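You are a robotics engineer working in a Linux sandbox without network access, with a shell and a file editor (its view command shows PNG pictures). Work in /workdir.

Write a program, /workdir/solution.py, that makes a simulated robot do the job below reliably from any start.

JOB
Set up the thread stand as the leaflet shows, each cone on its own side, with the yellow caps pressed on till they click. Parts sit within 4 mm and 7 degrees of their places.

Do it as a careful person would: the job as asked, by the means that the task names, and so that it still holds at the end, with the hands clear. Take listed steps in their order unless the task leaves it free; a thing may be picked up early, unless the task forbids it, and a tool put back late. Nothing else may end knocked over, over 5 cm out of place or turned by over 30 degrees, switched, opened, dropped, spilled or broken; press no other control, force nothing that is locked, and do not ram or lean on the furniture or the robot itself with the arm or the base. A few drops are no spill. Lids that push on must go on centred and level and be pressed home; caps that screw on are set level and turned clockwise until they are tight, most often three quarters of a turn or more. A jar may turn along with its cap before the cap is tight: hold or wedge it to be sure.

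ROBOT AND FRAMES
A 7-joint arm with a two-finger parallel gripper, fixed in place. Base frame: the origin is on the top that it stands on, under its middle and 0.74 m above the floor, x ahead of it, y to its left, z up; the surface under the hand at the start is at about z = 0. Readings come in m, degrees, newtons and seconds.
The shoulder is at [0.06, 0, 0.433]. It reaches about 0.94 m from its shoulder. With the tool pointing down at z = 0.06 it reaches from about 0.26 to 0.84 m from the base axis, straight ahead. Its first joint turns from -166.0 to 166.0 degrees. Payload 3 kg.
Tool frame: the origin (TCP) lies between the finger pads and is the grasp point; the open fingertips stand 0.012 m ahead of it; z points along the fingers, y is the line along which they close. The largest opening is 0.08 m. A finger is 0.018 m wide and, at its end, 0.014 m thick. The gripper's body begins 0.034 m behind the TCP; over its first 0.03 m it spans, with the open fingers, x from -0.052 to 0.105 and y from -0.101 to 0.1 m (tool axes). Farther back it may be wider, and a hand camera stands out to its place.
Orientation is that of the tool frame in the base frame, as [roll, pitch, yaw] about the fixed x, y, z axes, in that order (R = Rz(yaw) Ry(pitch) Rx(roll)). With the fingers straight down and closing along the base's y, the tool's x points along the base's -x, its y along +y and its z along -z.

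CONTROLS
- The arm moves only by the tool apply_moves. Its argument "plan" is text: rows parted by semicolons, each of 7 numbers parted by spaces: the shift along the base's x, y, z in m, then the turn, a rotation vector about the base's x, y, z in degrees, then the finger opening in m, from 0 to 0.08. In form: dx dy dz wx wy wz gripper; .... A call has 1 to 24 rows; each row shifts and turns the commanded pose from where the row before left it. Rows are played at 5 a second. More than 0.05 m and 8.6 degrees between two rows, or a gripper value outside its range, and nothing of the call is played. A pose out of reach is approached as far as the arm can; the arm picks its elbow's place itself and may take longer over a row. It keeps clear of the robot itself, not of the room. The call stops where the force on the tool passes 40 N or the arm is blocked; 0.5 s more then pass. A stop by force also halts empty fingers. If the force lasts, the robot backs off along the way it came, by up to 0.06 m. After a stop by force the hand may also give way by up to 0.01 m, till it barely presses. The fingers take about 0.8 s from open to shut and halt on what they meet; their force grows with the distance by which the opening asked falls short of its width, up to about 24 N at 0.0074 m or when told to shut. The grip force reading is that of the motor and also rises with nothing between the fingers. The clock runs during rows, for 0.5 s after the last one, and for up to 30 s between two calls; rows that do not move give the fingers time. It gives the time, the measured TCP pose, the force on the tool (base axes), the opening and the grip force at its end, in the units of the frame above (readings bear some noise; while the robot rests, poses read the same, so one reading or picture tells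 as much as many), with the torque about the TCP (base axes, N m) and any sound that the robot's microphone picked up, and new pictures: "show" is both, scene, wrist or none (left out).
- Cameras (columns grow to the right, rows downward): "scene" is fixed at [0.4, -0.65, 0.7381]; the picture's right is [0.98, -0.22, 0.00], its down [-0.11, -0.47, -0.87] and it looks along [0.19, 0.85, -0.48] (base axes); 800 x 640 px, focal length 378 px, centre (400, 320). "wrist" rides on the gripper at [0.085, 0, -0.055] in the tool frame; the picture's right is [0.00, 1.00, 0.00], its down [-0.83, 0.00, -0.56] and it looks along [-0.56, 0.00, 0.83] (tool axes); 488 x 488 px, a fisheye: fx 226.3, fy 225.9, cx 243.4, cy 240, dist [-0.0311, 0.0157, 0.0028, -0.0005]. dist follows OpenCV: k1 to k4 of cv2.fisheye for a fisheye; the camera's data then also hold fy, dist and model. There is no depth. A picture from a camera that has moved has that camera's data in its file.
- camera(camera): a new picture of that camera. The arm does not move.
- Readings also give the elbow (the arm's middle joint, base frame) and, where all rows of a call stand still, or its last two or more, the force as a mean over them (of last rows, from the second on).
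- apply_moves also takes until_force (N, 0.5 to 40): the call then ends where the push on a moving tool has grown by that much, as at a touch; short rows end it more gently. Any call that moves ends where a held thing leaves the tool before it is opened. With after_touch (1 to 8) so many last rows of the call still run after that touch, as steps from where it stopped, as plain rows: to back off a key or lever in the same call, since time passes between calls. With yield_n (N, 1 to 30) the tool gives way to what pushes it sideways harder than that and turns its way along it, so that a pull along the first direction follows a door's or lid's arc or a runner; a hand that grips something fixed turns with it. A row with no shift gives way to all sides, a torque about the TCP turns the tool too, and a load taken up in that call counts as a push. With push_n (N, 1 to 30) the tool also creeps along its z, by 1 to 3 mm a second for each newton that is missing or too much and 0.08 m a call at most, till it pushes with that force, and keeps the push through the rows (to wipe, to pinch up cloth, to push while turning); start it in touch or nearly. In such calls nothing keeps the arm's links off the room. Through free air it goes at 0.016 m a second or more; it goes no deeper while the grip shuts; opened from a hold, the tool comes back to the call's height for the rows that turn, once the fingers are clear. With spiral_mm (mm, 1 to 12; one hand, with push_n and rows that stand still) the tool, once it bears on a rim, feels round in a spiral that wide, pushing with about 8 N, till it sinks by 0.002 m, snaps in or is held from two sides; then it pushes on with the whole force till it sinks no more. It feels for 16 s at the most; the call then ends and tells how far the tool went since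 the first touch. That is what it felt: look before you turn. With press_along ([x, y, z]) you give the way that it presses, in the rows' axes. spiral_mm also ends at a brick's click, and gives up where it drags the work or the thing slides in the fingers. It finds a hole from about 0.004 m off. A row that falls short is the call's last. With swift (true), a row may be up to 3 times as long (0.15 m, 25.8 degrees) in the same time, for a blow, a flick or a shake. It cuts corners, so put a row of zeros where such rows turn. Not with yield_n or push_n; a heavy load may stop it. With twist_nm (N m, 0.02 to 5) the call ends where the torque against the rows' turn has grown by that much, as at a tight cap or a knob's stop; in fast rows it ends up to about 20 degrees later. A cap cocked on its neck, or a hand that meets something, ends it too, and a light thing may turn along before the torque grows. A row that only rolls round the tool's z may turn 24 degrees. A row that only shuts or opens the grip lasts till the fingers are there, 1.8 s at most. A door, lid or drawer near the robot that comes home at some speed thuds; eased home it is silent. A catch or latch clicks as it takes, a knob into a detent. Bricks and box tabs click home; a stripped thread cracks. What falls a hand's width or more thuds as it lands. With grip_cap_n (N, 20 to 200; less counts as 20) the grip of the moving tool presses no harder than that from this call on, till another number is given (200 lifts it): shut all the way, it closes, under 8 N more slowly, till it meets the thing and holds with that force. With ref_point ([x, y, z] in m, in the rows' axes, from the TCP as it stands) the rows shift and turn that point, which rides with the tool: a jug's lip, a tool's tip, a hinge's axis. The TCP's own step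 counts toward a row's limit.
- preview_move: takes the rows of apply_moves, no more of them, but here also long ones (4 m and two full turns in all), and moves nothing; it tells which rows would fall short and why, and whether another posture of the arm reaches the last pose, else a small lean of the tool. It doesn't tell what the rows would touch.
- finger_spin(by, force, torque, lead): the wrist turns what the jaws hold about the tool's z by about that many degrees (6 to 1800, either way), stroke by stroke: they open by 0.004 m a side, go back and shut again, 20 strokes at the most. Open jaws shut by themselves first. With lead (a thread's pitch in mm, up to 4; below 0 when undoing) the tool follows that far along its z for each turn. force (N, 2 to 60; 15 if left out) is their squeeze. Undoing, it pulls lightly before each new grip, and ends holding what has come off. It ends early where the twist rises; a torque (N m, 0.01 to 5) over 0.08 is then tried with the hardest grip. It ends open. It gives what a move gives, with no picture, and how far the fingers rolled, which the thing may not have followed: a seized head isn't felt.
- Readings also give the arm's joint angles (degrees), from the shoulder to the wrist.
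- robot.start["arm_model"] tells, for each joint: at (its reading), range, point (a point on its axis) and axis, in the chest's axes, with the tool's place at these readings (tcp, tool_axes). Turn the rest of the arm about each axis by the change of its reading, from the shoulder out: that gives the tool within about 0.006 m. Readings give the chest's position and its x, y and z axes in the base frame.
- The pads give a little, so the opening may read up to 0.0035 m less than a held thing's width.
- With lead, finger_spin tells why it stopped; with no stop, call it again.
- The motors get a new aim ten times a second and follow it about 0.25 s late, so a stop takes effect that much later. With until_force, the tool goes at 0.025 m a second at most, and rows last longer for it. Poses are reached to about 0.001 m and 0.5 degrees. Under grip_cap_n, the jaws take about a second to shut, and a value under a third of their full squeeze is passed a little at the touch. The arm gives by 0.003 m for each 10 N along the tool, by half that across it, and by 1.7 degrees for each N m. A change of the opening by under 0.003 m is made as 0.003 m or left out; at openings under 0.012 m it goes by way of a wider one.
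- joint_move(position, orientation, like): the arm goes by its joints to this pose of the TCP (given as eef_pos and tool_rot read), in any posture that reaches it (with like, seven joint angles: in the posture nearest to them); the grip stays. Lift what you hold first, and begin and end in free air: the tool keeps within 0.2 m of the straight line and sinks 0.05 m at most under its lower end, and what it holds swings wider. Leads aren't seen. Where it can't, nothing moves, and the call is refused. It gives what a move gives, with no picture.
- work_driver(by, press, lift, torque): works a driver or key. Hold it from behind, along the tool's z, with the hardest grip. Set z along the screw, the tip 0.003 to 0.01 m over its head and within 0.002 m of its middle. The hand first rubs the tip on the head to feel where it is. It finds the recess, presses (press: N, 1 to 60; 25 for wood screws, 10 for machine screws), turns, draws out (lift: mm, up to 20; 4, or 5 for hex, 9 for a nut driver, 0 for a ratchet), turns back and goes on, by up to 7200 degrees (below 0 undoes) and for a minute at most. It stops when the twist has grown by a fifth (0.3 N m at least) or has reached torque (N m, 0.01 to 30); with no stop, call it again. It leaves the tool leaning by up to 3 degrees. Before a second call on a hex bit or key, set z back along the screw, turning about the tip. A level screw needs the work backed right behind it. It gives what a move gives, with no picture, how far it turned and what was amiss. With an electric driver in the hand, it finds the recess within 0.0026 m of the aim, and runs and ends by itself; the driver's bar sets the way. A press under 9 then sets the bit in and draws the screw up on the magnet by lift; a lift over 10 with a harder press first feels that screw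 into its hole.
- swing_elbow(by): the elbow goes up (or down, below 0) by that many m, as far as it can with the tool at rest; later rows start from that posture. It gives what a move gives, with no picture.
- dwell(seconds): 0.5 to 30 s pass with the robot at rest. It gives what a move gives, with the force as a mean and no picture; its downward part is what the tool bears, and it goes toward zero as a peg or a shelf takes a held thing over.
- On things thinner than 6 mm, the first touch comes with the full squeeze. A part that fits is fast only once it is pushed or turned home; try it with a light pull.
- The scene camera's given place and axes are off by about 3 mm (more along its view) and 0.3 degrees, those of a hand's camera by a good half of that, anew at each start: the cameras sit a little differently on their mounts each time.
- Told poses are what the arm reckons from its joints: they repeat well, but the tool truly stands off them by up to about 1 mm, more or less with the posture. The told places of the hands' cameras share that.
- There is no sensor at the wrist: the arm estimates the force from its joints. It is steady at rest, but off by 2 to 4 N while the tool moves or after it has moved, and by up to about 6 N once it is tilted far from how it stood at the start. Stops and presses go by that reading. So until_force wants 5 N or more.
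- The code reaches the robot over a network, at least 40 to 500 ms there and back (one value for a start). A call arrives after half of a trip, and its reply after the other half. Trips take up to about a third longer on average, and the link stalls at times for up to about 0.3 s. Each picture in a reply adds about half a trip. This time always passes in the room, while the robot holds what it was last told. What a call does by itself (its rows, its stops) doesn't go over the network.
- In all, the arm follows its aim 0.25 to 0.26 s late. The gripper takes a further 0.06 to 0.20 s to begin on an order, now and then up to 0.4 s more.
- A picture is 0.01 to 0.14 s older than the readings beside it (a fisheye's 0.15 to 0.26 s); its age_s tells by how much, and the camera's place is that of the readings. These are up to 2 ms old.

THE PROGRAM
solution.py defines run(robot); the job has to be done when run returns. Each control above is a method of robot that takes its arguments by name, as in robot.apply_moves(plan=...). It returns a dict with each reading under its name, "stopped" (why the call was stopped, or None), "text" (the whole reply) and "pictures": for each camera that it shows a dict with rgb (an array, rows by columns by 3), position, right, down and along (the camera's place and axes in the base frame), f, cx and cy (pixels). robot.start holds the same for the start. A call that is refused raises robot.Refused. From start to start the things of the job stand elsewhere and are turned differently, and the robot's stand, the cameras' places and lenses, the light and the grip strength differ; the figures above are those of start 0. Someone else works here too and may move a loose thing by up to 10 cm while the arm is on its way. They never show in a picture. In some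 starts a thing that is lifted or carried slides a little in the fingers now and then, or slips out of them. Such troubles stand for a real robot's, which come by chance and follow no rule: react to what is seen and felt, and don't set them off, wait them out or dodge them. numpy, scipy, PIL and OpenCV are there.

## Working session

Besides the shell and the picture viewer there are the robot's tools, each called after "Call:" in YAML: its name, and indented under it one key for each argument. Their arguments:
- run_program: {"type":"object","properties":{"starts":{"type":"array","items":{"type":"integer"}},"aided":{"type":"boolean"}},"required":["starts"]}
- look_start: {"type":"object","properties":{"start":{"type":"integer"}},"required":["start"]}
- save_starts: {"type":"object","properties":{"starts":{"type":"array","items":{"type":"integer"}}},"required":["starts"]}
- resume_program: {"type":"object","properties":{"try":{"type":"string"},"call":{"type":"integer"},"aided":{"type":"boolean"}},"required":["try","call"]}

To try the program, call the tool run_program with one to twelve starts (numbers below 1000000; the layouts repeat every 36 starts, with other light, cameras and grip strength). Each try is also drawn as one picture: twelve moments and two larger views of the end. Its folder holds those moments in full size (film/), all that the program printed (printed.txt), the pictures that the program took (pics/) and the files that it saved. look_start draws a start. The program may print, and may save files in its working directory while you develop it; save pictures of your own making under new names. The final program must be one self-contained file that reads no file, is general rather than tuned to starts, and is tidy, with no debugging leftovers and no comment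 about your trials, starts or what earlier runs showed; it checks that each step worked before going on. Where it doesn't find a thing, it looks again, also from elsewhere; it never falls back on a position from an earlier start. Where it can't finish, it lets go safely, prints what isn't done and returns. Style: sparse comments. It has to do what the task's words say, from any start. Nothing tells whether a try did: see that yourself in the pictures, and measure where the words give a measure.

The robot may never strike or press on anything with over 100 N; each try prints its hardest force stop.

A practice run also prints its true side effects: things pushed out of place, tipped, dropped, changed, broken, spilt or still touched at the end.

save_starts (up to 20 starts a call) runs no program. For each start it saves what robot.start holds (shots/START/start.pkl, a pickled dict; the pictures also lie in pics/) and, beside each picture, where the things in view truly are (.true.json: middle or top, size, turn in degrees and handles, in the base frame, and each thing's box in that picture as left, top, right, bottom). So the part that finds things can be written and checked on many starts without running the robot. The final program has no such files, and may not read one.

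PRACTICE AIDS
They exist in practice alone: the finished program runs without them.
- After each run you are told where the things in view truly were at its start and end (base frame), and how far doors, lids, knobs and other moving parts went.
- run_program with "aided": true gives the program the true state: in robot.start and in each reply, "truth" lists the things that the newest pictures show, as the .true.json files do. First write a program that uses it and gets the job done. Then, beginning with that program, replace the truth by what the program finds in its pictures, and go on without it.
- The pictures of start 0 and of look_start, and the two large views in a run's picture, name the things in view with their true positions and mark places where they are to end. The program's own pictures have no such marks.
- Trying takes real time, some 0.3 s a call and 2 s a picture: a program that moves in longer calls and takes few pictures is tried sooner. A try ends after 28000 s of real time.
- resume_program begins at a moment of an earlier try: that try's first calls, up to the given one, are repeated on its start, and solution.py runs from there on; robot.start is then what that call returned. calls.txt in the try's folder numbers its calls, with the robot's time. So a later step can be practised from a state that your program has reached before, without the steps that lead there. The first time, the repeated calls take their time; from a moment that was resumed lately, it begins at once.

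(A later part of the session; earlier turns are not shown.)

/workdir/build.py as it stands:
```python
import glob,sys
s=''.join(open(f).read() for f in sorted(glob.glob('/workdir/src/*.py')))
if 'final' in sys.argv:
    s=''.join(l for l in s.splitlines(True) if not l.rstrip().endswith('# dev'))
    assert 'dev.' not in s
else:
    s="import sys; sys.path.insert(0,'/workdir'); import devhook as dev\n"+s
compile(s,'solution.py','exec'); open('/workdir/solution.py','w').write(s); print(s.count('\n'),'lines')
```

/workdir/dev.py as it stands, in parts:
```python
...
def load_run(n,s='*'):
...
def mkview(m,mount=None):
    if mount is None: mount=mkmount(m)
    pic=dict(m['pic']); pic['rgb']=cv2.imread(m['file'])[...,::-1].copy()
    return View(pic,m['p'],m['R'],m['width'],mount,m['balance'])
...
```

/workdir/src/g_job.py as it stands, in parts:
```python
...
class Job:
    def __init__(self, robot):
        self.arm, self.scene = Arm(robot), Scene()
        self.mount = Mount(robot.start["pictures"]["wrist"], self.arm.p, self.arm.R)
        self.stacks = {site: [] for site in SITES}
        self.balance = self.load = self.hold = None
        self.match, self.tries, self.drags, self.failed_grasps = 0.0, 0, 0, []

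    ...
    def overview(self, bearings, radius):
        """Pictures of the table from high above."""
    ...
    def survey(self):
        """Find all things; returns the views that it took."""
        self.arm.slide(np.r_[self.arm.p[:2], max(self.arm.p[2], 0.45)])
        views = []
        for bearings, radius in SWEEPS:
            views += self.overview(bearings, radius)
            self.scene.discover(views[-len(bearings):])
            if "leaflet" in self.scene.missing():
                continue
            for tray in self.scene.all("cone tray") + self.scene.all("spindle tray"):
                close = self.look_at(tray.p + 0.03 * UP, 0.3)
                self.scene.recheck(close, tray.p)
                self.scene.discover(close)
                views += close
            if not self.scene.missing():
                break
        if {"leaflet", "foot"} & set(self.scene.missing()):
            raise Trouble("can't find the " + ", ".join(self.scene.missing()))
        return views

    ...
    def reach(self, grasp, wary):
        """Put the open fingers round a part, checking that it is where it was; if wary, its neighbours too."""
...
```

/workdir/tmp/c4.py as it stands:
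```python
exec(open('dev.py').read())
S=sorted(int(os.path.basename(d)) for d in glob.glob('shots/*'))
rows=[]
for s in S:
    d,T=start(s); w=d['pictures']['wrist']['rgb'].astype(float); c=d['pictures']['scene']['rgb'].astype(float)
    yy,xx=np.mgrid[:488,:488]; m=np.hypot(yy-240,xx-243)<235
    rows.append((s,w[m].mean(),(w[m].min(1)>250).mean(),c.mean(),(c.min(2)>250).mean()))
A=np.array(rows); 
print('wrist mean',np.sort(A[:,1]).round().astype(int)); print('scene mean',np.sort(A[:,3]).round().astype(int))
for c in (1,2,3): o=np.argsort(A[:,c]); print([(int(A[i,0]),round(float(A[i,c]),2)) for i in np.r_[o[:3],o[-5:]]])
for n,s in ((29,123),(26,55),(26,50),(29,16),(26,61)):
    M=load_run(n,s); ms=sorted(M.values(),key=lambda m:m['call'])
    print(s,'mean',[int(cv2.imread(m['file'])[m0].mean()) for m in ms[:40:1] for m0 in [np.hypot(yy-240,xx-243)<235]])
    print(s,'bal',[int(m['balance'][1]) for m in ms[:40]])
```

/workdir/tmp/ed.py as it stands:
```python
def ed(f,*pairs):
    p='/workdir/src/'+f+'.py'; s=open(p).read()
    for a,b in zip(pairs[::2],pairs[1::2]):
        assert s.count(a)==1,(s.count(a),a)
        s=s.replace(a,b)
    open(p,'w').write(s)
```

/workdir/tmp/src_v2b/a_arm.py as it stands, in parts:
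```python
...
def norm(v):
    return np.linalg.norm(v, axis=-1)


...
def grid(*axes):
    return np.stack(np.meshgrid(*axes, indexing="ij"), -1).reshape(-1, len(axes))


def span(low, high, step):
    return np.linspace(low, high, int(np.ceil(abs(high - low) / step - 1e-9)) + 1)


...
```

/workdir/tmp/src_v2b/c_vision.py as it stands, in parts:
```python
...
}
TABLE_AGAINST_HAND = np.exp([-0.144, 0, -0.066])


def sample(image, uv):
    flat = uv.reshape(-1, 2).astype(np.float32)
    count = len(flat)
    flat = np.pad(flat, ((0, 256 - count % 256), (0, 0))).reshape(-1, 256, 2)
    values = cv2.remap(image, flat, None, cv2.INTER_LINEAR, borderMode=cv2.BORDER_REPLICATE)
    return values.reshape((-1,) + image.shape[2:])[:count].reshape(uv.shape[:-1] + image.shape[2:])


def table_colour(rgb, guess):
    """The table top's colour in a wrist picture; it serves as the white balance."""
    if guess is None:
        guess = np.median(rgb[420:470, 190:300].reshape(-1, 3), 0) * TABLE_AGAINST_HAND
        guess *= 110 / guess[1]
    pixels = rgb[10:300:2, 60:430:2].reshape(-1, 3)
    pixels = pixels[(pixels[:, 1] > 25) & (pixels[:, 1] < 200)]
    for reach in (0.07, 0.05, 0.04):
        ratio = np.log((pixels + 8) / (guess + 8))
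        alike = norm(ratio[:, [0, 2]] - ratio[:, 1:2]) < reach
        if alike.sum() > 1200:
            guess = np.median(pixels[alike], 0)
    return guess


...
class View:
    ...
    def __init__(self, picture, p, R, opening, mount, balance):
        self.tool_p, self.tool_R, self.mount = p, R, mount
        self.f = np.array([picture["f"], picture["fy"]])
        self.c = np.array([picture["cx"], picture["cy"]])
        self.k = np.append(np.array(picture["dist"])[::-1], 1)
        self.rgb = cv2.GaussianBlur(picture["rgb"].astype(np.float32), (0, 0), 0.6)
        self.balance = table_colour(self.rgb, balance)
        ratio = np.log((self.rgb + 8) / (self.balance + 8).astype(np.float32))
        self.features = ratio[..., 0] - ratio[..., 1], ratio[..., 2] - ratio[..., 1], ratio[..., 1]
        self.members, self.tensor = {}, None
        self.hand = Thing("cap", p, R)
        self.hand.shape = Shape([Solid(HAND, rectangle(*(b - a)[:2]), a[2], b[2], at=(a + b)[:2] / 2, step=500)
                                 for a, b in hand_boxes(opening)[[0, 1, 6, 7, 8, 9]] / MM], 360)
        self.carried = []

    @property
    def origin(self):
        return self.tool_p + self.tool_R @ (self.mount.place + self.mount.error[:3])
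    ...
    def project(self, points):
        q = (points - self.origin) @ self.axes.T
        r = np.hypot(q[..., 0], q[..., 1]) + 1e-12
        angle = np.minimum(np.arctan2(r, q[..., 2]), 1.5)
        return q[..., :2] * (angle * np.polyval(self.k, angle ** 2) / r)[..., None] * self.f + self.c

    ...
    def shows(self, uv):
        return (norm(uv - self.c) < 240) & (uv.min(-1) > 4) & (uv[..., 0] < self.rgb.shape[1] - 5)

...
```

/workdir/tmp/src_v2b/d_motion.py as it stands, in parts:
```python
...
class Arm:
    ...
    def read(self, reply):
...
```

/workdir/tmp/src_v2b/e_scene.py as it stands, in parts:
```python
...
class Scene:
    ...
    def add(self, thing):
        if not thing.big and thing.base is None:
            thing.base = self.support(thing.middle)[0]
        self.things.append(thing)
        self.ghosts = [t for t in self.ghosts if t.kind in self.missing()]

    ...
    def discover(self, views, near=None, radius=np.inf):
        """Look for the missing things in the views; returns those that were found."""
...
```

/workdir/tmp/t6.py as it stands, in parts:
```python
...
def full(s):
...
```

```bash
cd /workdir && cat src/b_shapes.py
```

```text
# ---------------------------------------------------------------- the things' shapes (mm; origin under the middle)

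COLOURS = ("table", "red", "blue", "yellow", "green", "tan", "white", "dark", "grey", "hole", "card", "steel", "hand")
TABLE, RED, BLUE, YELLOW, GREEN, TAN, WHITE, DARK, GREY, HOLE, CARD, STEEL, HAND = range(len(COLOURS))


def disc(radius, n=32):
    a = np.arange(n) * 2 * np.pi / n
    return radius * 2 / (1 + np.cos(np.pi / n)) * np.stack([np.cos(a), np.sin(a)], 1)


def rectangle(width, depth, corner=0.0):
    signs = np.array([[1, 1], [-1, 1], [-1, -1], [1, -1.0]])
    if not corner:
        return signs * [width / 2, depth / 2]
    a = np.radians(90 * np.arange(4)[:, None] + np.linspace(0, 90, 6))
    arcs = corner * np.stack([np.cos(a), np.sin(a)], -1)
    return (arcs + (signs * [width / 2 - corner, depth / 2 - corner])[:, None]).reshape(-1, 2)


class Solid:
    """A convex prism or frustum, with points along its edges."""

    def __init__(self, colour, outline, z0, z1, taper=1.0, at=(0, 0, 0), R=np.eye(3), mark=False, step=4.0):
        self.colour, self.mark = colour, mark
        at = np.append(at, 0)[:3]
        low, high = (MM * (np.column_stack([outline * k, np.full(len(outline), z)]) @ R.T + at)
                     for k, z in ((1, z0), (taper, z1)))
        sides = unit(np.cross(np.roll(low, -1, 0) - low, high - low))
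        axis = R[:, 2]
        self.normals = np.vstack([sides, axis, -axis])
        self.offsets = (self.normals * np.vstack([low, high[0], low[0]])).sum(1)
        self.corners = np.vstack([low, high])
        self.centre = self.corners.mean(0)
        self.radius = norm(self.corners - self.centre).max()
        edges = []
        for i, side in enumerate(sides):
            j = (i + 1) % len(sides)
            edges.append((high[i], high[j], side, axis))
            if not mark:
                edges += [(low[i], low[j], side, -axis), (low[j], high[j], side, sides[j])]
        rows = []
        for a, b, n1, n2 in edges:
            count = max(1, int(round(norm(b - a) / (step * MM))))
            rows += [np.r_[a + (b - a) * (k + 0.5) / count, unit(b - a), n1, n2, norm(b - a) / count]
                     for k in range(count)]
        self.edges = np.array(rows)

    def entry(self, origin, rays, shrink=0.0):
        """How far each ray goes before it enters, infinite for a miss."""
        slope = rays @ self.normals.T
        slope[abs(slope) < 1e-9] = 1e-9
        t = (self.offsets - shrink - self.normals @ origin) / slope
        near = np.where(slope < 0, t, 0).max(1)
        return np.where(near < np.where(slope > 0, t, np.inf).min(1), near, np.inf)


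class Shape:
    def __init__(self, solids, symmetry, extra=None):
        self.solids, self.symmetry = solids, symmetry
        self.colour = solids[0].colour
        self.edges = np.vstack([s.edges for s in solids])
        self.owner = np.concatenate([np.full(len(s.edges), i) for i, s in enumerate(solids)])
        self.corners = np.vstack([s.corners for s in solids])
        self.box = np.array([self.corners.min(0), self.corners.max(0)])
        self.centre = self.box.mean(0)
        self.radius = norm(self.corners - self.centre).max()
        self.height = self.corners[:, 2].max()
        self.core = np.vstack([0.6 * s.edges[:, :3] + 0.4 * s.centre for s in solids if not s.mark])
        points = np.vstack([self.corners, self.edges[:, :3]] + ([] if extra is None else [extra]))
        self.points = points[np.unique(np.floor(points / 0.008), axis=0, return_index=True)[1]]


def mark(colour, outline, z, at=(0, 0), R=np.eye(3)):
    return Solid(colour, outline, z - 0.5, z + 0.05, at=at, R=R, mark=True, step=2.5)


def cone_shape(colour):
    return Shape([Solid(colour, disc(26), 3, 74, 0.75), Solid(colour, disc(25), 0, 3, 1.04),
                  Solid(colour, disc(19.5), 74, 76, 0.95), Solid(TAN, disc(11.3), 76, 80),
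                  mark(HOLE, disc(6.8, 16), 80), mark(HOLE, disc(13), 0, R=rot(0, 180))], 0)


def guide_shape():
    solids = [Solid(GREEN, rectangle(19.5, 19.5), 0, 17, step=2.5), mark(HOLE, rectangle(8.6, 8.6), 17)]
    for side in (-1, 1):
        eye = np.array([55.0 * side, -56.0])
        solids += [Solid(GREEN, rectangle(62, 7), 0, 6, at=0.52 * eye, R=rot(2, heading(eye))),
                   Solid(WHITE, disc(8, 16), 0, 6, at=eye)]
    return Shape(solids, 360)


def tray_shape(colour, extra=()):
    solids = [Solid(colour, rectangle(220, 240, 10), 0, 4, step=10)]
    for angle, reach, length in ((0, 120, 204), (90, 110, 224), (180, 120, 204), (270, 110, 224)):
        R = rot(2, angle)
        solids.append(Solid(colour, rectangle(length, 3), 4, 14, at=R @ [0, reach - 1.5, 0], R=R, step=8))
    return Shape(solids + list(extra), 360 if extra else 180)


ROUND_SOCKETS = np.array([[-55.0, -18, 28], [55, -18, 28]])
SQUARE_SOCKET = np.array([0.0, 38, 36])
ROUND_SLEEVES = np.array([[-70.0, 70, 28], [0, 70, 28]])
SQUARE_SLEEVE = np.array([70.0, 70, 28])
LEAFLET_LEAN = rot(0, 60)
SHAPES = {
    "spindle": Shape([Solid(STEEL, disc(6, 20), 0, 113), Solid(STEEL, disc(4, 12), 113, 124, step=2.5),
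                      Solid(STEEL, disc(4, 12), 124, 125, 0.78)], 0),
    "holder": Shape([Solid(WHITE, disc(28), 1, 10), Solid(WHITE, disc(27), 0, 1, 28 / 27),
                     Solid(WHITE, disc(12.5, 24), 10, 28, 0.73),
                     mark(HOLE, disc(6.5, 16), 28), mark(HOLE, disc(6.5, 16), 0, R=rot(0, 180))], 0),
    "red cone": cone_shape(RED),
    "blue cone": cone_shape(BLUE),
    "cap": Shape([Solid(YELLOW, disc(12.9), 1.4, 13.8), Solid(YELLOW, disc(12.9), 13.8, 15.8),
                  Solid(YELLOW, disc(12.9), 15.8, 17, 0.55), Solid(YELLOW, disc(11.4), 0, 1.4, 12.9 / 11.4),
                  mark(HOLE, disc(4.5, 12), 0, R=rot(0, 180))], 0),
    "mast": Shape([Solid(STEEL, rectangle(12, 12), 0, 155), Solid(STEEL, rectangle(8, 8), 155, 173, step=2)], 90),
    "guide": guide_shape(),
    "foot": Shape(
        [Solid(DARK, rectangle(199.5, 120, 19), 1, 8.5, step=6)]
        + [Solid(DARK, disc(15, 24), 9.5, s[2], at=s[:2]) for s in ROUND_SOCKETS]
        + [mark(HOLE, disc(6.5, 20), s[2], s[:2]) for s in ROUND_SOCKETS]
        + [Solid(DARK, rectangle(25, 25), 9.5, 36, at=SQUARE_SOCKET[:2]),
           mark(HOLE, rectangle(12.6, 12.6), 36, SQUARE_SOCKET[:2])], 360),
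    "spindle tray": tray_shape(TAN, [Solid(TAN, disc(11, 20), 4, 28, at=s[:2]) for s in ROUND_SLEEVES]
                               + [Solid(TAN, rectangle(22, 22), 4, 28, at=SQUARE_SLEEVE[:2])]),
    "cone tray": tray_shape(GREY),
    "leaflet": Shape([Solid(CARD, rectangle(420, 300), -2, 0, at=(0, -20, 134), R=LEAFLET_LEAN, step=12),
                      Solid(CARD, rectangle(420, 190), 0, 2, at=(0, 1), step=20)], 360,
                     MM * (grid(span(-210, 210, 18), span(-148, 148, 18), [0]) @ LEAFLET_LEAN.T + [0, -20, 134])),
}


class Thing:
    """A shape at a pose. It rests on base; if it sits in a socket, it can lean about the height pivot."""

    def __init__(self, kind, p, R, pivot=None):
        self.kind, self.shape = kind, SHAPES[kind]
        self.p, self.R = np.array(p, float), np.array(R, float)
        self.base, self.pivot, self.fitted = None, pivot, False

    def at(self, local):
        return self.p + np.asarray(local) @ self.R.T

    def copy(self):
        return Thing(self.kind, self.p, self.R, self.pivot)

    def turned_over(self):
        return Thing(self.kind, self.top, self.R @ rot(0, 180))

    def out_of(self, p, R):
        """The thing, given in the frame at p and R, in the base frame."""
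        return Thing(self.kind, p + R @ self.p, R @ self.R)

    def within(self, p, R):
        return Thing(self.kind, (self.p - p) @ R, R.T @ self.R)

    @property
    def middle(self):
        return self.at(self.shape.centre)

    @property
    def top(self):
        return self.at(self.shape.height * UP)

    @property
    def lowest(self):
        return self.at(self.shape.corners)[:, 2].min()

    @property
    def big(self):
        return self.shape.radius > 0.1

    @property
    def lean(self):
        return np.degrees(np.arccos(np.clip(self.R[2, 2], -1, 1)))

    def contains(self, points):
        local = (points - self.p) @ self.R
        return np.any([(local @ s.normals.T < s.offsets).all(1) for s in self.shape.solids], 0)

    def trace(self, origin, rays, shrink=0.0):
        """Distance to the first hit along each ray, and the colour there."""
        depth, colour = np.full(len(rays), np.inf), np.zeros(len(rays), int)
        origin, rays = (origin - self.p) @ self.R, rays @ self.R
        for solid in [self.shape] + self.shape.solids:
            to = solid.centre - origin
            near = np.nonzero(to @ to - np.maximum(rays @ to, 0) ** 2 < solid.radius ** 2)[0]
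            if solid is self.shape:
                if not len(near):
                    break
            elif len(near):
                t = solid.entry(origin, rays[near], shrink)
                first = t < depth[near]
                depth[near[first]], colour[near[first]] = t[first], solid.colour
        return depth, colour
```

Call:
save_starts:
  starts: [141,143,144,145,146,147,148,149,150,151,152,153,154,155,156,157,158,159,160,161]

```text
shots/141: start.pkl, pics/000_scene.true.json, pics/000_wrist.true.json
shots/143: start.pkl, pics/000_scene.true.json, pics/000_wrist.true.json
shots/144: start.pkl, pics/000_scene.true.json, pics/000_wrist.true.json
shots/145: start.pkl, pics/000_scene.true.json, pics/000_wrist.true.json
shots/146: start.pkl, pics/000_scene.true.json, pics/000_wrist.true.json
shots/147: start.pkl, pics/000_scene.true.json, pics/000_wrist.true.json
shots/148: start.pkl, pics/000_scene.true.json, pics/000_wrist.true.json
shots/149: start.pkl, pics/000_scene.true.json, pics/000_wrist.true.json
shots/150: start.pkl, pics/000_scene.true.json, pics/000_wrist.true.json
shots/151: start.pkl, pics/000_scene.true.json, pics/000_wrist.true.json
shots/152: start.pkl, pics/000_scene.true.json, pics/000_wrist.true.json
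shots/153: start.pkl, pics/000_scene.true.json, pics/000_wrist.true.json
shots/154: start.pkl, pics/000_scene.true.json, pics/000_wrist.true.json
shots/155: start.pkl, pics/000_scene.true.json, pics/000_wrist.true.json
shots/156: start.pkl, pics/000_scene.true.json, pics/000_wrist.true.json
shots/157: start.pkl, pics/000_scene.true.json, pics/000_wrist.true.json
shots/158: start.pkl, pics/000_scene.true.json, pics/000_wrist.true.json
shots/159: start.pkl, pics/000_scene.true.json, pics/000_wrist.true.json
shots/160: start.pkl, pics/000_scene.true.json, pics/000_wrist.true.json
shots/161: start.pkl, pics/000_scene.true.json, pics/000_wrist.true.json
```

Call:
save_starts:
  starts: [162,163,165,166,167,168,169,170,171,172,173,174,175,176,177,179,180,181,182,183]

```text
shots/162: start.pkl, pics/000_scene.true.json, pics/000_wrist.true.json
shots/163: start.pkl, pics/000_scene.true.json, pics/000_wrist.true.json
shots/165: start.pkl, pics/000_scene.true.json, pics/000_wrist.true.json
shots/166: start.pkl, pics/000_scene.true.json, pics/000_wrist.true.json
shots/167: start.pkl, pics/000_scene.true.json, pics/000_wrist.true.json
shots/168: start.pkl, pics/000_scene.true.json, pics/000_wrist.true.json
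shots/169: start.pkl, pics/000_scene.true.json, pics/000_wrist.true.json
shots/170: start.pkl, pics/000_scene.true.json, pics/000_wrist.true.json
shots/171: start.pkl, pics/000_scene.true.json, pics/000_wrist.true.json
shots/172: start.pkl, pics/000_scene.true.json, pics/000_wrist.true.json
shots/173: start.pkl, pics/000_scene.true.json, pics/000_wrist.true.json
shots/174: start.pkl, pics/000_scene.true.json, pics/000_wrist.true.json
shots/175: start.pkl, pics/000_scene.true.json, pics/000_wrist.true.json
shots/176: start.pkl, pics/000_scene.true.json, pics/000_wrist.true.json
shots/177: start.pkl, pics/000_scene.true.json, pics/000_wrist.true.json
shots/179: start.pkl, pics/000_scene.true.json, pics/000_wrist.true.json
shots/180: start.pkl, pics/000_scene.true.json, pics/000_wrist.true.json
shots/181: start.pkl, pics/000_scene.true.json, pics/000_wrist.true.json
shots/182: start.pkl, pics/000_scene.true.json, pics/000_wrist.true.json
start 183: the simulator could not run this start; take another
```

```bash
cd /workdir && sed -i 's/^for n,s in ((29,123).*/for n,s in ():/' tmp/c4.py && sed -i "s/o\[-5:\]/o[-8:]/" tmp/c4.py && python3 tmp/c4.py | grep -v "^ *1[0-9][0-9] 1"; python3 tmp/c3.py | sed 's/np.float64//g' | tail -7
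```

```text
wrist mean [ 94  95  96  97 101 103 106 106 106 108 108 109 110 110 110 111 111 112
scene mean [106 114 115 115 116 120 121 122 124 124 125 125 125 125 125 126 127 127
[(170, 94.22), (24, 95.05), (31, 96.39), (116, 164.49), (2, 165.32), (32, 166.65), (167, 168.89), (23, 170.35), (27, 173.21), (120, 181.52), (123, 238.97)]
[(0, 0.0), (1, 0.0), (3, 0.0), (148, 0.04), (120, 0.04), (167, 0.05), (2, 0.05), (124, 0.09), (23, 0.1), (160, 0.12), (123, 0.47)]
[(126, 106.27), (156, 114.04), (151, 114.54), (55, 156.2), (32, 156.38), (134, 159.87), (170, 160.56), (155, 161.29), (26, 164.36), (150, 164.6), (21, 166.65)]
G low [(24, (64.136)), (170, (64.177)), (13, (65.192)), (14, (67.091))] high [(120, (143.829)), (32, (146.434)), (129, (154.232)), (123, (183.489))]
r/g low [(16, (-0.286)), (180, (-0.214)), (135, (-0.211)), (144, (-0.195))] high [(129, (0.061)), (29, (0.061)), (137, (0.066)), (131, (0.082))]
b/g low [(131, (-0.18)), (55, (-0.163)), (147, (-0.16)), (29, (-0.155))] high [(179, (0.003)), (23, (0.004)), (148, (0.008)), (16, (0.043))]
dOld low [(0, (0.0)), (1, (0.0)), (2, (0.0)), (3, (0.0))] high [(137, (0.173)), (129, (0.183)), (29, (0.191)), (131, (0.191))]
alike low [(131, (0.223)), (117, (0.278)), (137, (0.279)), (123, (0.324))] high [(7, (0.727)), (6, (0.732)), (32, (0.749)), (155, (0.752))]
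noise low [(14, (0.712)), (179, (0.714)), (132, (0.752)), (160, (0.763))] high [(165, (2.394)), (137, (2.519)), (29, (2.605)), (27, (2.718))]
sharp low [(134, (0.187)), (110, (0.189)), (170, (0.197)), (160, (0.199))] high [(125, (0.38)), (116, (0.389)), (156, (0.41)), (0, (0.426))]
```

```bash
cd /workdir && python3 - <<'EOF'
exec(open('/workdir/tmp/ed.py').read())
ed('c_vision','''TABLE_AGAINST_HAND = np.exp([-0.144, 0, -0.066])
''','')
ed('c_vision','''def table_colour(rgb, guess):
    """The table top's colour in a wrist picture; it serves as the white balance."""
    if guess is None:
        guess = np.median(rgb[420:470, 190:300].reshape(-1, 3), 0) * TABLE_AGAINST_HAND
        guess *= 110 / guess[1]
    pixels = rgb[10:300:2, 60:430:2].reshape(-1, 3)
    pixels = pixels[(pixels[:, 1] > 25) & (pixels[:, 1] < 200)]
    for reach''','''def well_lit(rgb):
    pixels = rgb[10:300:2, 60:430:2].reshape(-1, 3)
    return pixels[(pixels[:, 1] > 25) & (pixels[:, 1] < 245)]


def usual_green(views):
    """A first guess at the table top's colour from pictures that it largely fills."""
    pixels = np.concatenate([well_lit(view.rgb) for view in views])
    greenness = np.log(pixels + 8) @ [-1, 2, -1]
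    return np.median(pixels[greenness >= min(0.13, np.percentile(greenness, 75))], 0)


def table_colour(rgb, guess):
    """The table top's colour in a wrist picture; it serves as the white balance."""
    pixels = well_lit(rgb)
    for reach''')
ed('c_vision','''        self.balance = table_colour(self.rgb, balance)
        ratio = np.log((self.rgb + 8) / (self.balance + 8).astype(np.float32))
        self.features = ratio[..., 0] - ratio[..., 1], ratio[..., 2] - ratio[..., 1], ratio[..., 1]
        self.members, self.tensor = {}, None
''','''        self.rebalance(balance)
''')
ed('c_vision','''        self.carried = []

    @property
    def origin''','''        self.carried, self.tensor = [], None

    def rebalance(self, guess):
        self.balance, self.members = table_colour(self.rgb, guess), {}
        ratio = np.log((self.rgb + 8) / (self.balance + 8).astype(np.float32))
        self.features = ratio[..., 0] - ratio[..., 1], ratio[..., 2] - ratio[..., 1], ratio[..., 1]

    @property
    def origin''')
ed('g_job','''        self.balance = self.load = self.hold = None
''','''        self.balance, self.load, self.hold = np.full(3, 100.0), None, None
''')
ed('g_job','''            views += self.overview(bearings, radius)
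            self.scene.discover(views[-len(bearings):])
''','''            sweep_views = self.overview(bearings, radius)
            self.balance = usual_green(sweep_views)
            for view in sweep_views:
                view.rebalance(self.balance)
            self.scene.discover(sweep_views)
            views += sweep_views
''')
EOF
cat > tmp/c5.py <<'EOF'
exec(open('dev.py').read())
seen=set(); lg=lambda x:np.round(np.log((x+8)/(x[1]+8))[[0,2]],3)
for d in sorted(glob.glob('runs/0[12]*_start*')):
    n=int(d[5:8]); s=d.split('start')[1]
    if not os.path.exists(d+'/views.pkl') or s in seen: continue
    try: M=load_run(n,s)
    except Exception as e: continue
    ms=sorted(M.values(),key=lambda m:m['call'])
    if len(ms)<5 or 'file' not in ms[1] or abs(ms[1]['p'][2]-0.48)>0.01: continue
    seen.add(s); V=[mkview(m) for m in ms[:4]]; g=usual_green(V); old=[v.balance for v in V]
    for v in V: v.rebalance(g)
    print(s,np.round(g),lg(g),'max dev from guess %.3f'%max(norm(lg(v.balance)-lg(g)) for v in V),'from old %.3f'%max(norm(lg(v.balance)-lg(o)) for v,o in zip(V,old)),[int(v.balance[1]) for v in V])
EOF
python3 tmp/c5.py | awk '{print}' | cut -c1-130; python3 build.py
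```

```text
17 [62. 70. 63.] [-0.113 -0.097] max dev from guess 0.010 from old 0.000 [71, 74, 65, 67]
3 [116. 129. 124.] [-0.103 -0.041] max dev from guess 0.004 from old 0.000 [130, 135, 128, 126]
0 [72. 84. 75.] [-0.14  -0.112] max dev from guess 0.062 from old 0.000 [59, 74, 100, 107]
1 [100. 114. 100.] [-0.124 -0.129] max dev from guess 0.026 from old 0.002 [92, 112, 123, 80]
2 [117. 138. 128.] [-0.154 -0.072] max dev from guess 0.012 from old 0.000 [121, 139, 140, 138]
22 [ 98. 116. 115.] [-0.162 -0.013] max dev from guess 0.010 from old 0.000 [122, 121, 113, 110]
26 [76. 91. 84.] [-0.164 -0.076] max dev from guess 0.013 from old 0.000 [93, 84, 108, 83]
4 [ 94. 102.  90.] [-0.08 -0.12] max dev from guess 0.061 from old 0.000 [111, 97, 73, 61]
5 [60. 71. 66.] [-0.148 -0.065] max dev from guess 0.017 from old 0.000 [69, 71, 72, 66]
8 [111. 125. 119.] [-0.114 -0.046] max dev from guess 0.018 from old 0.000 [96, 129, 129, 95]
9 [101. 123. 116.] [-0.179 -0.054] max dev from guess 0.012 from old 0.000 [115, 122, 126, 113]
27 [121. 140. 131.] [-0.137 -0.065] max dev from guess 0.011 from old 0.000 [146, 143, 139, 118]
30 [63. 70. 62.] [-0.099 -0.103] max dev from guess 0.035 from old 0.000 [57, 67, 91, 94]
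41 [80. 88. 80.] [-0.081 -0.084] max dev from guess 0.023 from old 0.000 [73, 88, 118, 117]
42 [60. 71. 67.] [-0.147 -0.05 ] max dev from guess 0.012 from old 0.000 [63, 71, 70, 120]
6 [73. 85. 79.] [-0.138 -0.069] max dev from guess 0.010 from old 0.000 [87, 79, 85, 88]
44 [120. 129. 114.] [-0.065 -0.119] max dev from guess 0.016 from old 0.001 [99, 127, 135, 124]
45 [100. 117. 112.] [-0.147 -0.044] max dev from guess 0.007 from old 0.000 [112, 120, 118, 114]
46 [62. 76. 73.] [-0.183 -0.036] max dev from guess 0.022 from old 0.001 [84, 65, 76, 76]
47 [69. 81. 74.] [-0.135 -0.075] max dev from guess 0.004 from old 0.000 [92, 92, 75, 77]
48 [ 99. 118. 113.] [-0.16 -0.04] max dev from guess 0.007 from old 0.000 [94, 117, 115, 119]
49 [58. 69. 67.] [-0.147 -0.027] max dev from guess 0.009 from old 0.001 [69, 67, 68, 79]
50 [52. 61. 56.] [-0.136 -0.074] max dev from guess 0.009 from old 0.000 [57, 58, 61, 75]
51 [111. 127. 126.] [-0.132 -0.01 ] max dev from guess 0.006 from old 0.000 [135, 131, 128, 122]
52 [72. 88. 84.] [-0.173 -0.04 ] max dev from guess 0.010 from old 0.000 [85, 80, 107, 94]
53 [73. 87. 81.] [-0.162 -0.061] max dev from guess 0.010 from old 0.000 [88, 84, 86, 101]
54 [59. 69. 62.] [-0.135 -0.093] max dev from guess 0.012 from old 0.000 [63, 67, 66, 104]
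55 [108. 113.  94.] [-0.041 -0.173] max dev from guess 0.018 from old 0.112 [118, 90, 113, 124]
57 [114. 133. 124.] [-0.143 -0.064] max dev from guess 0.024 from old 0.000 [150, 135, 103, 91]
58 [100. 116. 107.] [-0.139 -0.071] max dev from guess 0.010 from old 0.000 [113, 108, 130, 120]
59 [106. 127. 120.] [-0.17  -0.053] max dev from guess 0.010 from old 0.000 [115, 129, 127, 124]
60 [61. 66. 60.] [-0.076 -0.091] max dev from guess 0.006 from old 0.000 [70, 65, 64, 56]
61 [119. 132. 121.] [-0.096 -0.078] max dev from guess 0.003 from old 0.000 [130, 132, 136, 100]
123 [208. 229. 201.] [-0.094 -0.129] max dev from guess 0.009 from old 0.079 [220, 235, 237, 226]
16 [54. 74. 77.] [-0.275  0.039] max dev from guess 0.011 from old 0.000 [69, 70, 78, 108]
1980 lines
```

```bash
cd /workdir && python3 - <<'EOF'
exec(open('/workdir/tmp/ed.py').read())
ed('c_vision','''def well_lit(rgb):
    pixels = rgb[10:300:2, 60:430:2].reshape(-1, 3)
    return pixels[(pixels[:, 1] > 25) & (pixels[:, 1] < 245)]


def usual_green(views):
    """A first guess at the table top's colour from pictures that it largely fills."""
    pixels = np.concatenate([well_lit(view.rgb) for view in views])
    greenness = np.log(pixels + 8) @ [-1, 2, -1]
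    return np.median(pixels[greenness >= min(0.13, np.percentile(greenness, 75))], 0)
''','''def usual_green(views):
    """A first guess at the table top's colour, from what the views show within the arm's reach."""
    spots = grid(span(0, 0.7, 0.01), span(-0.7, 0.7, 0.01), [0])
    pixels = np.concatenate([sample(view.rgb, uv)[view.shows(uv)] for view in views for uv in [view.project(spots)]])
    greenness = np.log(pixels + 8) @ [-1, 2, -1]
    return np.median(pixels[greenness >= min(0.13, np.percentile(greenness, 75))], 0)
''')
ed('c_vision','''    pixels = well_lit(rgb)
''','''    pixels = rgb[10:300:2, 60:430:2].reshape(-1, 3)
    pixels = pixels[(pixels[:, 1] > 25) & (pixels[:, 1] < 245)]
''')
EOF
python3 tmp/c5.py | sed 's/.*max dev from guess//' | cut -c1-22 | sort | tail -5; python3 build.py
```

```text
 0.024 from old 0.000 
 0.026 from old 0.002 
 0.028 from old 0.000 
 0.047 from old 0.000 
 0.087 from old 0.001 
1977 lines
```

Call:
run_program:
  starts: [55,120,160,124,167,170]
  aided: true

```text
start 55: the program ran to its end; ended at 454 s after 288 calls; force stops 0; side effects: none; picture: runs/032_start55/film.png
truly, at the start (base frame, m): thread stand foot middle [0.554, 0.14, 0.018], turned -129.0 degrees; cone spindle middle [0.85, 0.316, 0.067], turned -146.0 degrees; cone holder middle [0.77, 0.4, 0.018], turned -146.0 degrees; red thread cone middle [0.365, -0.13, 0.044], turned -148.0 degrees; cone spindle middle [0.792, 0.277, 0.067], turned -146.0 degrees; cone holder middle [0.687, 0.344, 0.018], turned -146.0 degrees; blue thread cone middle [0.458, -0.072, 0.044], turned -148.0 degrees; guide mast middle [0.734, 0.238, 0.091], turned -146.0 degrees; thread guide middle [0.344, 0.007, 0.013], turned -148.0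 degrees; spindle cap middle [0.435, 0.002, 0.013], turned -148.0 degrees; spindle cap middle [0.308, -0.077, 0.013], turned -148.0 degrees; thread cone tray middle [0.374, -0.042, 0.007], turned -148.0 degrees; thread stand leaflet middle [0.714, -0.075, 0.133], turned -135.0 degrees
truly, at the end (base frame, m): thread stand foot middle [0.554, 0.14, 0.018], turned -129.0 degrees; cone holder middle [0.505, 0.109, 0.042], turned -155.0 degrees; red thread cone middle [0.576, 0.194, 0.078], turned -97.0 degrees; cone holder middle [0.575, 0.194, 0.042], turned -157.0 degrees; blue thread cone middle [0.505, 0.108, 0.078], turned -129.0 degrees; guide mast middle [0.585, 0.115, 0.097], turned -130.0 degrees; thread guide middle [0.563, 0.133, 0.172], turned -130.0 degrees; spindle cap middle [0.576, 0.194, 0.132], turned -129.0 degrees; spindle cap middle [0.505, 0.109, 0.132], turned -172.0 degrees; thread stand leaflet middle [0.716, -0.077, 0.133], turned -135.0 degrees; thread cone tray middle [0.374, -0.042, 0.007], turned -148.0 degrees; spindle tray middle [0.753, 0.335, 0.014], turned -146.0 degrees
The thread stand is set up.

start 120: the program ran to its end; ended at 463 s after 291 calls; force stops 0; side effects: none; picture: runs/032_start120/film.png
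truly, at the start (base frame, m): thread stand foot middle [0.532, 0.145, 0.018], turned 1.0 degrees; cone spindle middle [0.182, 0.279, 0.067], turned 2.0 degrees; cone holder middle [0.206, 0.165, 0.018], turned 2.0 degrees; red thread cone middle [0.825, 0.274, 0.044], turned 12.0 degrees; cone spindle middle [0.252, 0.282, 0.067], turned 2.0 degrees; cone holder middle [0.306, 0.169, 0.018], turned 2.0 degrees; blue thread cone middle [0.718, 0.252, 0.044], turned 12.0 degrees; guide mast middle [0.322, 0.285, 0.091], turned 2.0 degrees; thread guide middle [0.797, 0.138, 0.013], turned 12.0 degrees; spindle cap middle [0.713, 0.174, 0.013], turned 12.0 degrees; spindle cap middle [0.86, 0.204, 0.013], turned 12.0 degrees; spindle tray middle [0.255, 0.212, 0.014], turned 2.0 degrees; thread stand leaflet middle [0.51, 0.455, 0.133], turned 0.0 degrees
truly, at the end (base frame, m): thread stand foot middle [0.532, 0.145, 0.018], turned 1.0 degrees; cone holder middle [0.587, 0.128, 0.042], turned -11.0 degrees; red thread cone middle [0.478, 0.126, 0.078], turned -20.0 degrees; cone holder middle [0.478, 0.126, 0.042], turned -131.0 degrees; blue thread cone middle [0.587, 0.128, 0.078], turned 13.0 degrees; guide mast middle [0.531, 0.184, 0.097], turned 3.0 degrees; thread guide middle [0.533, 0.156, 0.171], turned 3.0 degrees; spindle cap middle [0.478, 0.126, 0.132], turned -64.0 degrees; spindle cap middle [0.588, 0.128, 0.132], turned -136.0 degrees; thread stand leaflet middle [0.51, 0.455, 0.133], turned 0.0 degrees; thread cone tray middle [0.786, 0.194, 0.007], turned 12.0 degrees; spindle tray middle [0.254, 0.212, 0.014], turned 2.0 degrees
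The thread stand is set up.

start 160: the program ran to its end; ended at 480 s after 281 calls; force stops 0; side effects: none; picture: runs/032_start160/film.png
truly, at the start (base frame, m): thread stand foot middle [0.525, 0.163, 0.018], turned -141.0 degrees; cone spindle middle [0.843, 0.337, 0.067], turned -126.0 degrees; cone holder middle [0.737, 0.387, 0.018], turned -126.0 degrees; red thread cone middle [0.371, -0.145, 0.044], turned -138.0 degrees; cone spindle middle [0.802, 0.28, 0.067], turned -126.0 degrees; cone holder middle [0.679, 0.306, 0.018], turned -126.0 degrees; blue thread cone middle [0.453, -0.071, 0.044], turned -138.0 degrees; guide mast middle [0.761, 0.223, 0.091], turned -126.0 degrees; thread guide middle [0.326, -0.013, 0.013], turned -138.0 degrees; spindle cap middle [0.417, -0.002, 0.013], turned -138.0 degrees; spindle cap middle [0.306, -0.102, 0.013], turned -138.0 degrees; thread stand leaflet middle [0.739, -0.045, 0.133], turned -135.0 degrees; spindle tray middle [0.745, 0.321, 0.014], turned -126.0 degrees; thread cone tray middle [0.365, -0.056, 0.007], turned -138.0 degrees
truly, at the end (base frame, m): thread stand foot middle [0.453, 0.219, 0.018], turned -141.0 degrees; cone holder middle [0.399, 0.198, 0.042], turned 2.0 degrees; red thread cone middle [0.485, 0.266, 0.078], turned -129.0 degrees; cone holder middle [0.485, 0.267, 0.042], turned -124.0 degrees; blue thread cone middle [0.399, 0.198, 0.078], turned -101.0 degrees; guide mast middle [0.478, 0.188, 0.097], turned -141.0 degrees; thread guide middle [0.46, 0.209, 0.172], turned -141.0 degrees; spindle cap middle [0.485, 0.267, 0.132], turned -160.0 degrees; spindle cap middle [0.399, 0.199, 0.132], turned -147.0 degrees; thread cone tray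 middle [0.365, -0.056, 0.007], turned -138.0 degrees; spindle tray middle [0.745, 0.321, 0.014], turned -126.0 degrees; thread stand leaflet middle [0.739, -0.045, 0.133], turned -135.0 degrees
The thread stand is set up.

start 124: the program ran to its end; ended at 605 s after 323 calls; force stops 0; side effects: none; picture: runs/032_start124/film.png
truly, at the start (base frame, m): thread stand foot middle [0.525, 0.163, 0.018], turned -141.0 degrees; cone spindle middle [0.843, 0.337, 0.067], turned -126.0 degrees; cone holder middle [0.737, 0.387, 0.018], turned -126.0 degrees; red thread cone middle [0.371, -0.145, 0.044], turned -138.0 degrees; cone spindle middle [0.802, 0.28, 0.067], turned -126.0 degrees; cone holder middle [0.679, 0.306, 0.018], turned -126.0 degrees; blue thread cone middle [0.453, -0.071, 0.044], turned -138.0 degrees; guide mast middle [0.761, 0.223, 0.091], turned -126.0 degrees; thread guide middle [0.326, -0.013, 0.013], turned -138.0 degrees; spindle cap middle [0.417, -0.002, 0.013], turned -138.0 degrees; spindle cap middle [0.306, -0.102, 0.013], turned -138.0 degrees; thread stand leaflet middle [0.739, -0.045, 0.133], turned -135.0 degrees; thread cone tray middle [0.365, -0.056, 0.007], turned -138.0 degrees
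truly, at the end (base frame, m): thread stand foot middle [0.525, 0.163, 0.018], turned -141.0 degrees; cone holder middle [0.471, 0.142, 0.042], turned -146.0 degrees; red thread cone middle [0.556, 0.212, 0.078], turned -115.0 degrees; cone holder middle [0.556, 0.212, 0.042], turned -131.0 degrees; blue thread cone middle [0.471, 0.141, 0.078], turned -114.0 degrees; guide mast middle [0.55, 0.132, 0.097], turned -140.0 degrees; thread guide middle [0.532, 0.153, 0.172], turned -140.0 degrees; spindle cap middle [0.556, 0.212, 0.132], turned -115.0 degrees; spindle cap middle [0.471, 0.142, 0.132], turned -145.0 degrees; thread stand leaflet middle [0.739, -0.045, 0.133], turned -135.0 degrees; thread cone tray middle [0.365, -0.056, 0.007], turned -138.0 degrees; spindle tray middle [0.745, 0.321, 0.014], turned -126.0 degrees
red cone, left: the fingers didn't close on the red cone alone
The thread stand is set up.

start 167: the program ran to its end; ended at 476 s after 289 calls; force stops 0; side effects: none; picture: runs/032_start167/film.png
truly, at the start (base frame, m): thread stand foot middle [0.502, 0.194, 0.018], turned 50.0 degrees; cone spindle middle [0.231, 0.018, 0.067], turned 37.0 degrees; cone holder middle [0.316, -0.062, 0.018], turned 37.0 degrees; red thread cone middle [0.7, 0.479, 0.044], turned 44.0 degrees; cone spindle middle [0.287, 0.06, 0.067], turned 37.0 degrees; cone holder middle [0.396, -0.002, 0.018], turned 37.0 degrees; blue thread cone middle [0.622, 0.402, 0.044], turned 44.0 degrees; guide mast middle [0.343, 0.102, 0.091], turned 37.0 degrees; thread guide middle [0.75, 0.349, 0.013], turned 44.0 degrees; spindle cap middle [0.66, 0.334, 0.013], turned 44.0 degrees; spindle cap middle [0.767, 0.439, 0.013],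 turned 44.0 degrees; thread stand leaflet middle [0.322, 0.399, 0.133], turned 45.0 degrees
truly, at the end (base frame, m): thread stand foot middle [0.502, 0.194, 0.018], turned 50.0 degrees; cone holder middle [0.552, 0.224, 0.042], turned 86.0 degrees; red thread cone middle [0.481, 0.141, 0.078], turned 5.0 degrees; cone holder middle [0.48, 0.141, 0.042], turned 0.0 degrees; blue thread cone middle [0.552, 0.224, 0.078], turned 34.0 degrees; guide mast middle [0.472, 0.22, 0.097], turned 51.0 degrees; thread guide middle [0.494, 0.202, 0.172], turned 51.0 degrees; spindle cap middle [0.481, 0.141, 0.132], turned 34.0 degrees; spindle cap middle [0.551, 0.224, 0.132], turned -131.0 degrees; thread stand leaflet middle [0.322, 0.399, 0.133], turned 45.0 degrees; spindle tray middle [0.329, 0.004, 0.014], turned 37.0 degrees; thread cone tray middle [0.71, 0.39, 0.007], turned 44.0 degrees
The thread stand is set up.

start 170: the program ran to its end; ended at 5438 s after 2299 calls; force stops 5, the hardest at 40 N; side effects: ts spindle0 on the floor; picture: runs/032_start170/film.png
truly, at the start (base frame, m): thread stand foot middle [0.533, 0.155, 0.018], turned -129.0 degrees; cone spindle middle [0.848, 0.359, 0.067], turned -130.0 degrees; cone holder middle [0.747, 0.417, 0.018], turned -130.0 degrees; red thread cone middle [0.367, -0.121, 0.044], turned -126.0 degrees; cone spindle middle [0.803, 0.305, 0.067], turned -130.0 degrees; cone holder middle [0.683, 0.34, 0.018], turned -130.0 degrees; blue thread cone middle [0.432, -0.033, 0.044], turned -126.0 degrees; guide mast middle [0.759, 0.251, 0.091], turned -130.0 degrees; thread guide middle [0.297, -0.001, 0.013], turned -126.0 degrees; spindle cap middle [0.384, 0.028, 0.013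], turned -126.0 degrees; spindle cap middle [0.295, -0.093, 0.013], turned -126.0 degrees; thread cone tray middle [0.343, -0.035, 0.007], turned -126.0 degrees; thread stand leaflet middle [0.739, -0.045, 0.133], turned -135.0 degrees
truly, at the end (base frame, m): thread stand foot middle [0.534, 0.154, 0.018], turned -129.0 degrees; cone spindle middle [-0.097, -0.48, -0.734], turned 90.0 degrees; cone holder middle [0.747, 0.417, 0.018], turned -130.0 degrees; red thread cone middle [0.367, -0.121, 0.044], turned -126.0 degrees; cone spindle middle [0.525, 0.1, 0.016], turned 154.0 degrees; cone holder middle [0.683, 0.34, 0.018], turned -130.0 degrees; blue thread cone middle [0.432, -0.033, 0.044], turned -126.0 degrees; guide mast middle [0.456, 0.258, 0.006], turned 73.0 degrees; thread guide middle [0.297, -0.001, 0.013], turned -126.0 degrees; spindle cap middle [0.384, 0.028, 0.013], turned -126.0 degrees; spindle cap middle [0.295, -0.093, 0.013], turned -126.0 degrees
s way to the spindle
spindle, left: the spindle isn't where it was
spindle, left: the hand met something on its way to the spindle
spindle, left: the hand met something on its way to the spindle
spindle, left: the spindle needs another grip
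spindle, left: the hand met something on its way to the spindle
spindle, left: the hand met something on its way to the spindle
spindle, left: the hand met something on its way to the spindle
spindle, left: the hand met something on its way to the spindle
spindle, left: the hand met something on its way to the spindle
spindle, left: the hand met something on its way to the spindle
spindle, left: the hand met something on its way to the spindle
spindle, left: the hand met something on its way to the spindle
spindle, left: the hand met something on its way to the spindle
spindle, right: the hand met something on its way to the spindle
spindle, right: the hand met something on its way to the spindle
spindle, right: the hand met something on its way to the spindle
spindle, right: the spindle isn't where it was
spindle, right: the hand met something on its way to the spindle
spindle, right: the hand met something on its way to the spindle
spindle, right: the hand met something on its way to the spindle
spindle, right: the spindle needs another grip
spindle, right: the spindle needs another grip
spindle, right: no spindle is in sight
spindle, right: no spindle is in sight
spindle, right: the spindle had to be drawn out
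spindle, right: no spindle is in sight
spindle, right: the spindle had to be drawn out
mast, back: the hand met something on its way to the mast
mast, back: the hand met something on its way to the mast
mast, back: the hand met something on its way to the mast
mast, back: the hand met something on its way to the mast
mast, back: the hand met something on its way to the mast
mast, back: the hand met something on its way to the mast
mast, back: the hand met something on its way to the mast
mast, back: the mast isn't where it was
mast, back: the mast isn't where it was
mast, back: the hand met something on its way to the mast
mast, back: the hand met something on its way to the mast
mast, back: the hand met something on its way to the mast
mast, back: the hand met something on its way to the mast
mast, back: the hand met something on its way to the mast
Not fitted: spindle (left), spindle (right), holder (left), holder (right), red cone (left), blue cone (right), cap (left), cap (right), mast (back), guide (back)
```

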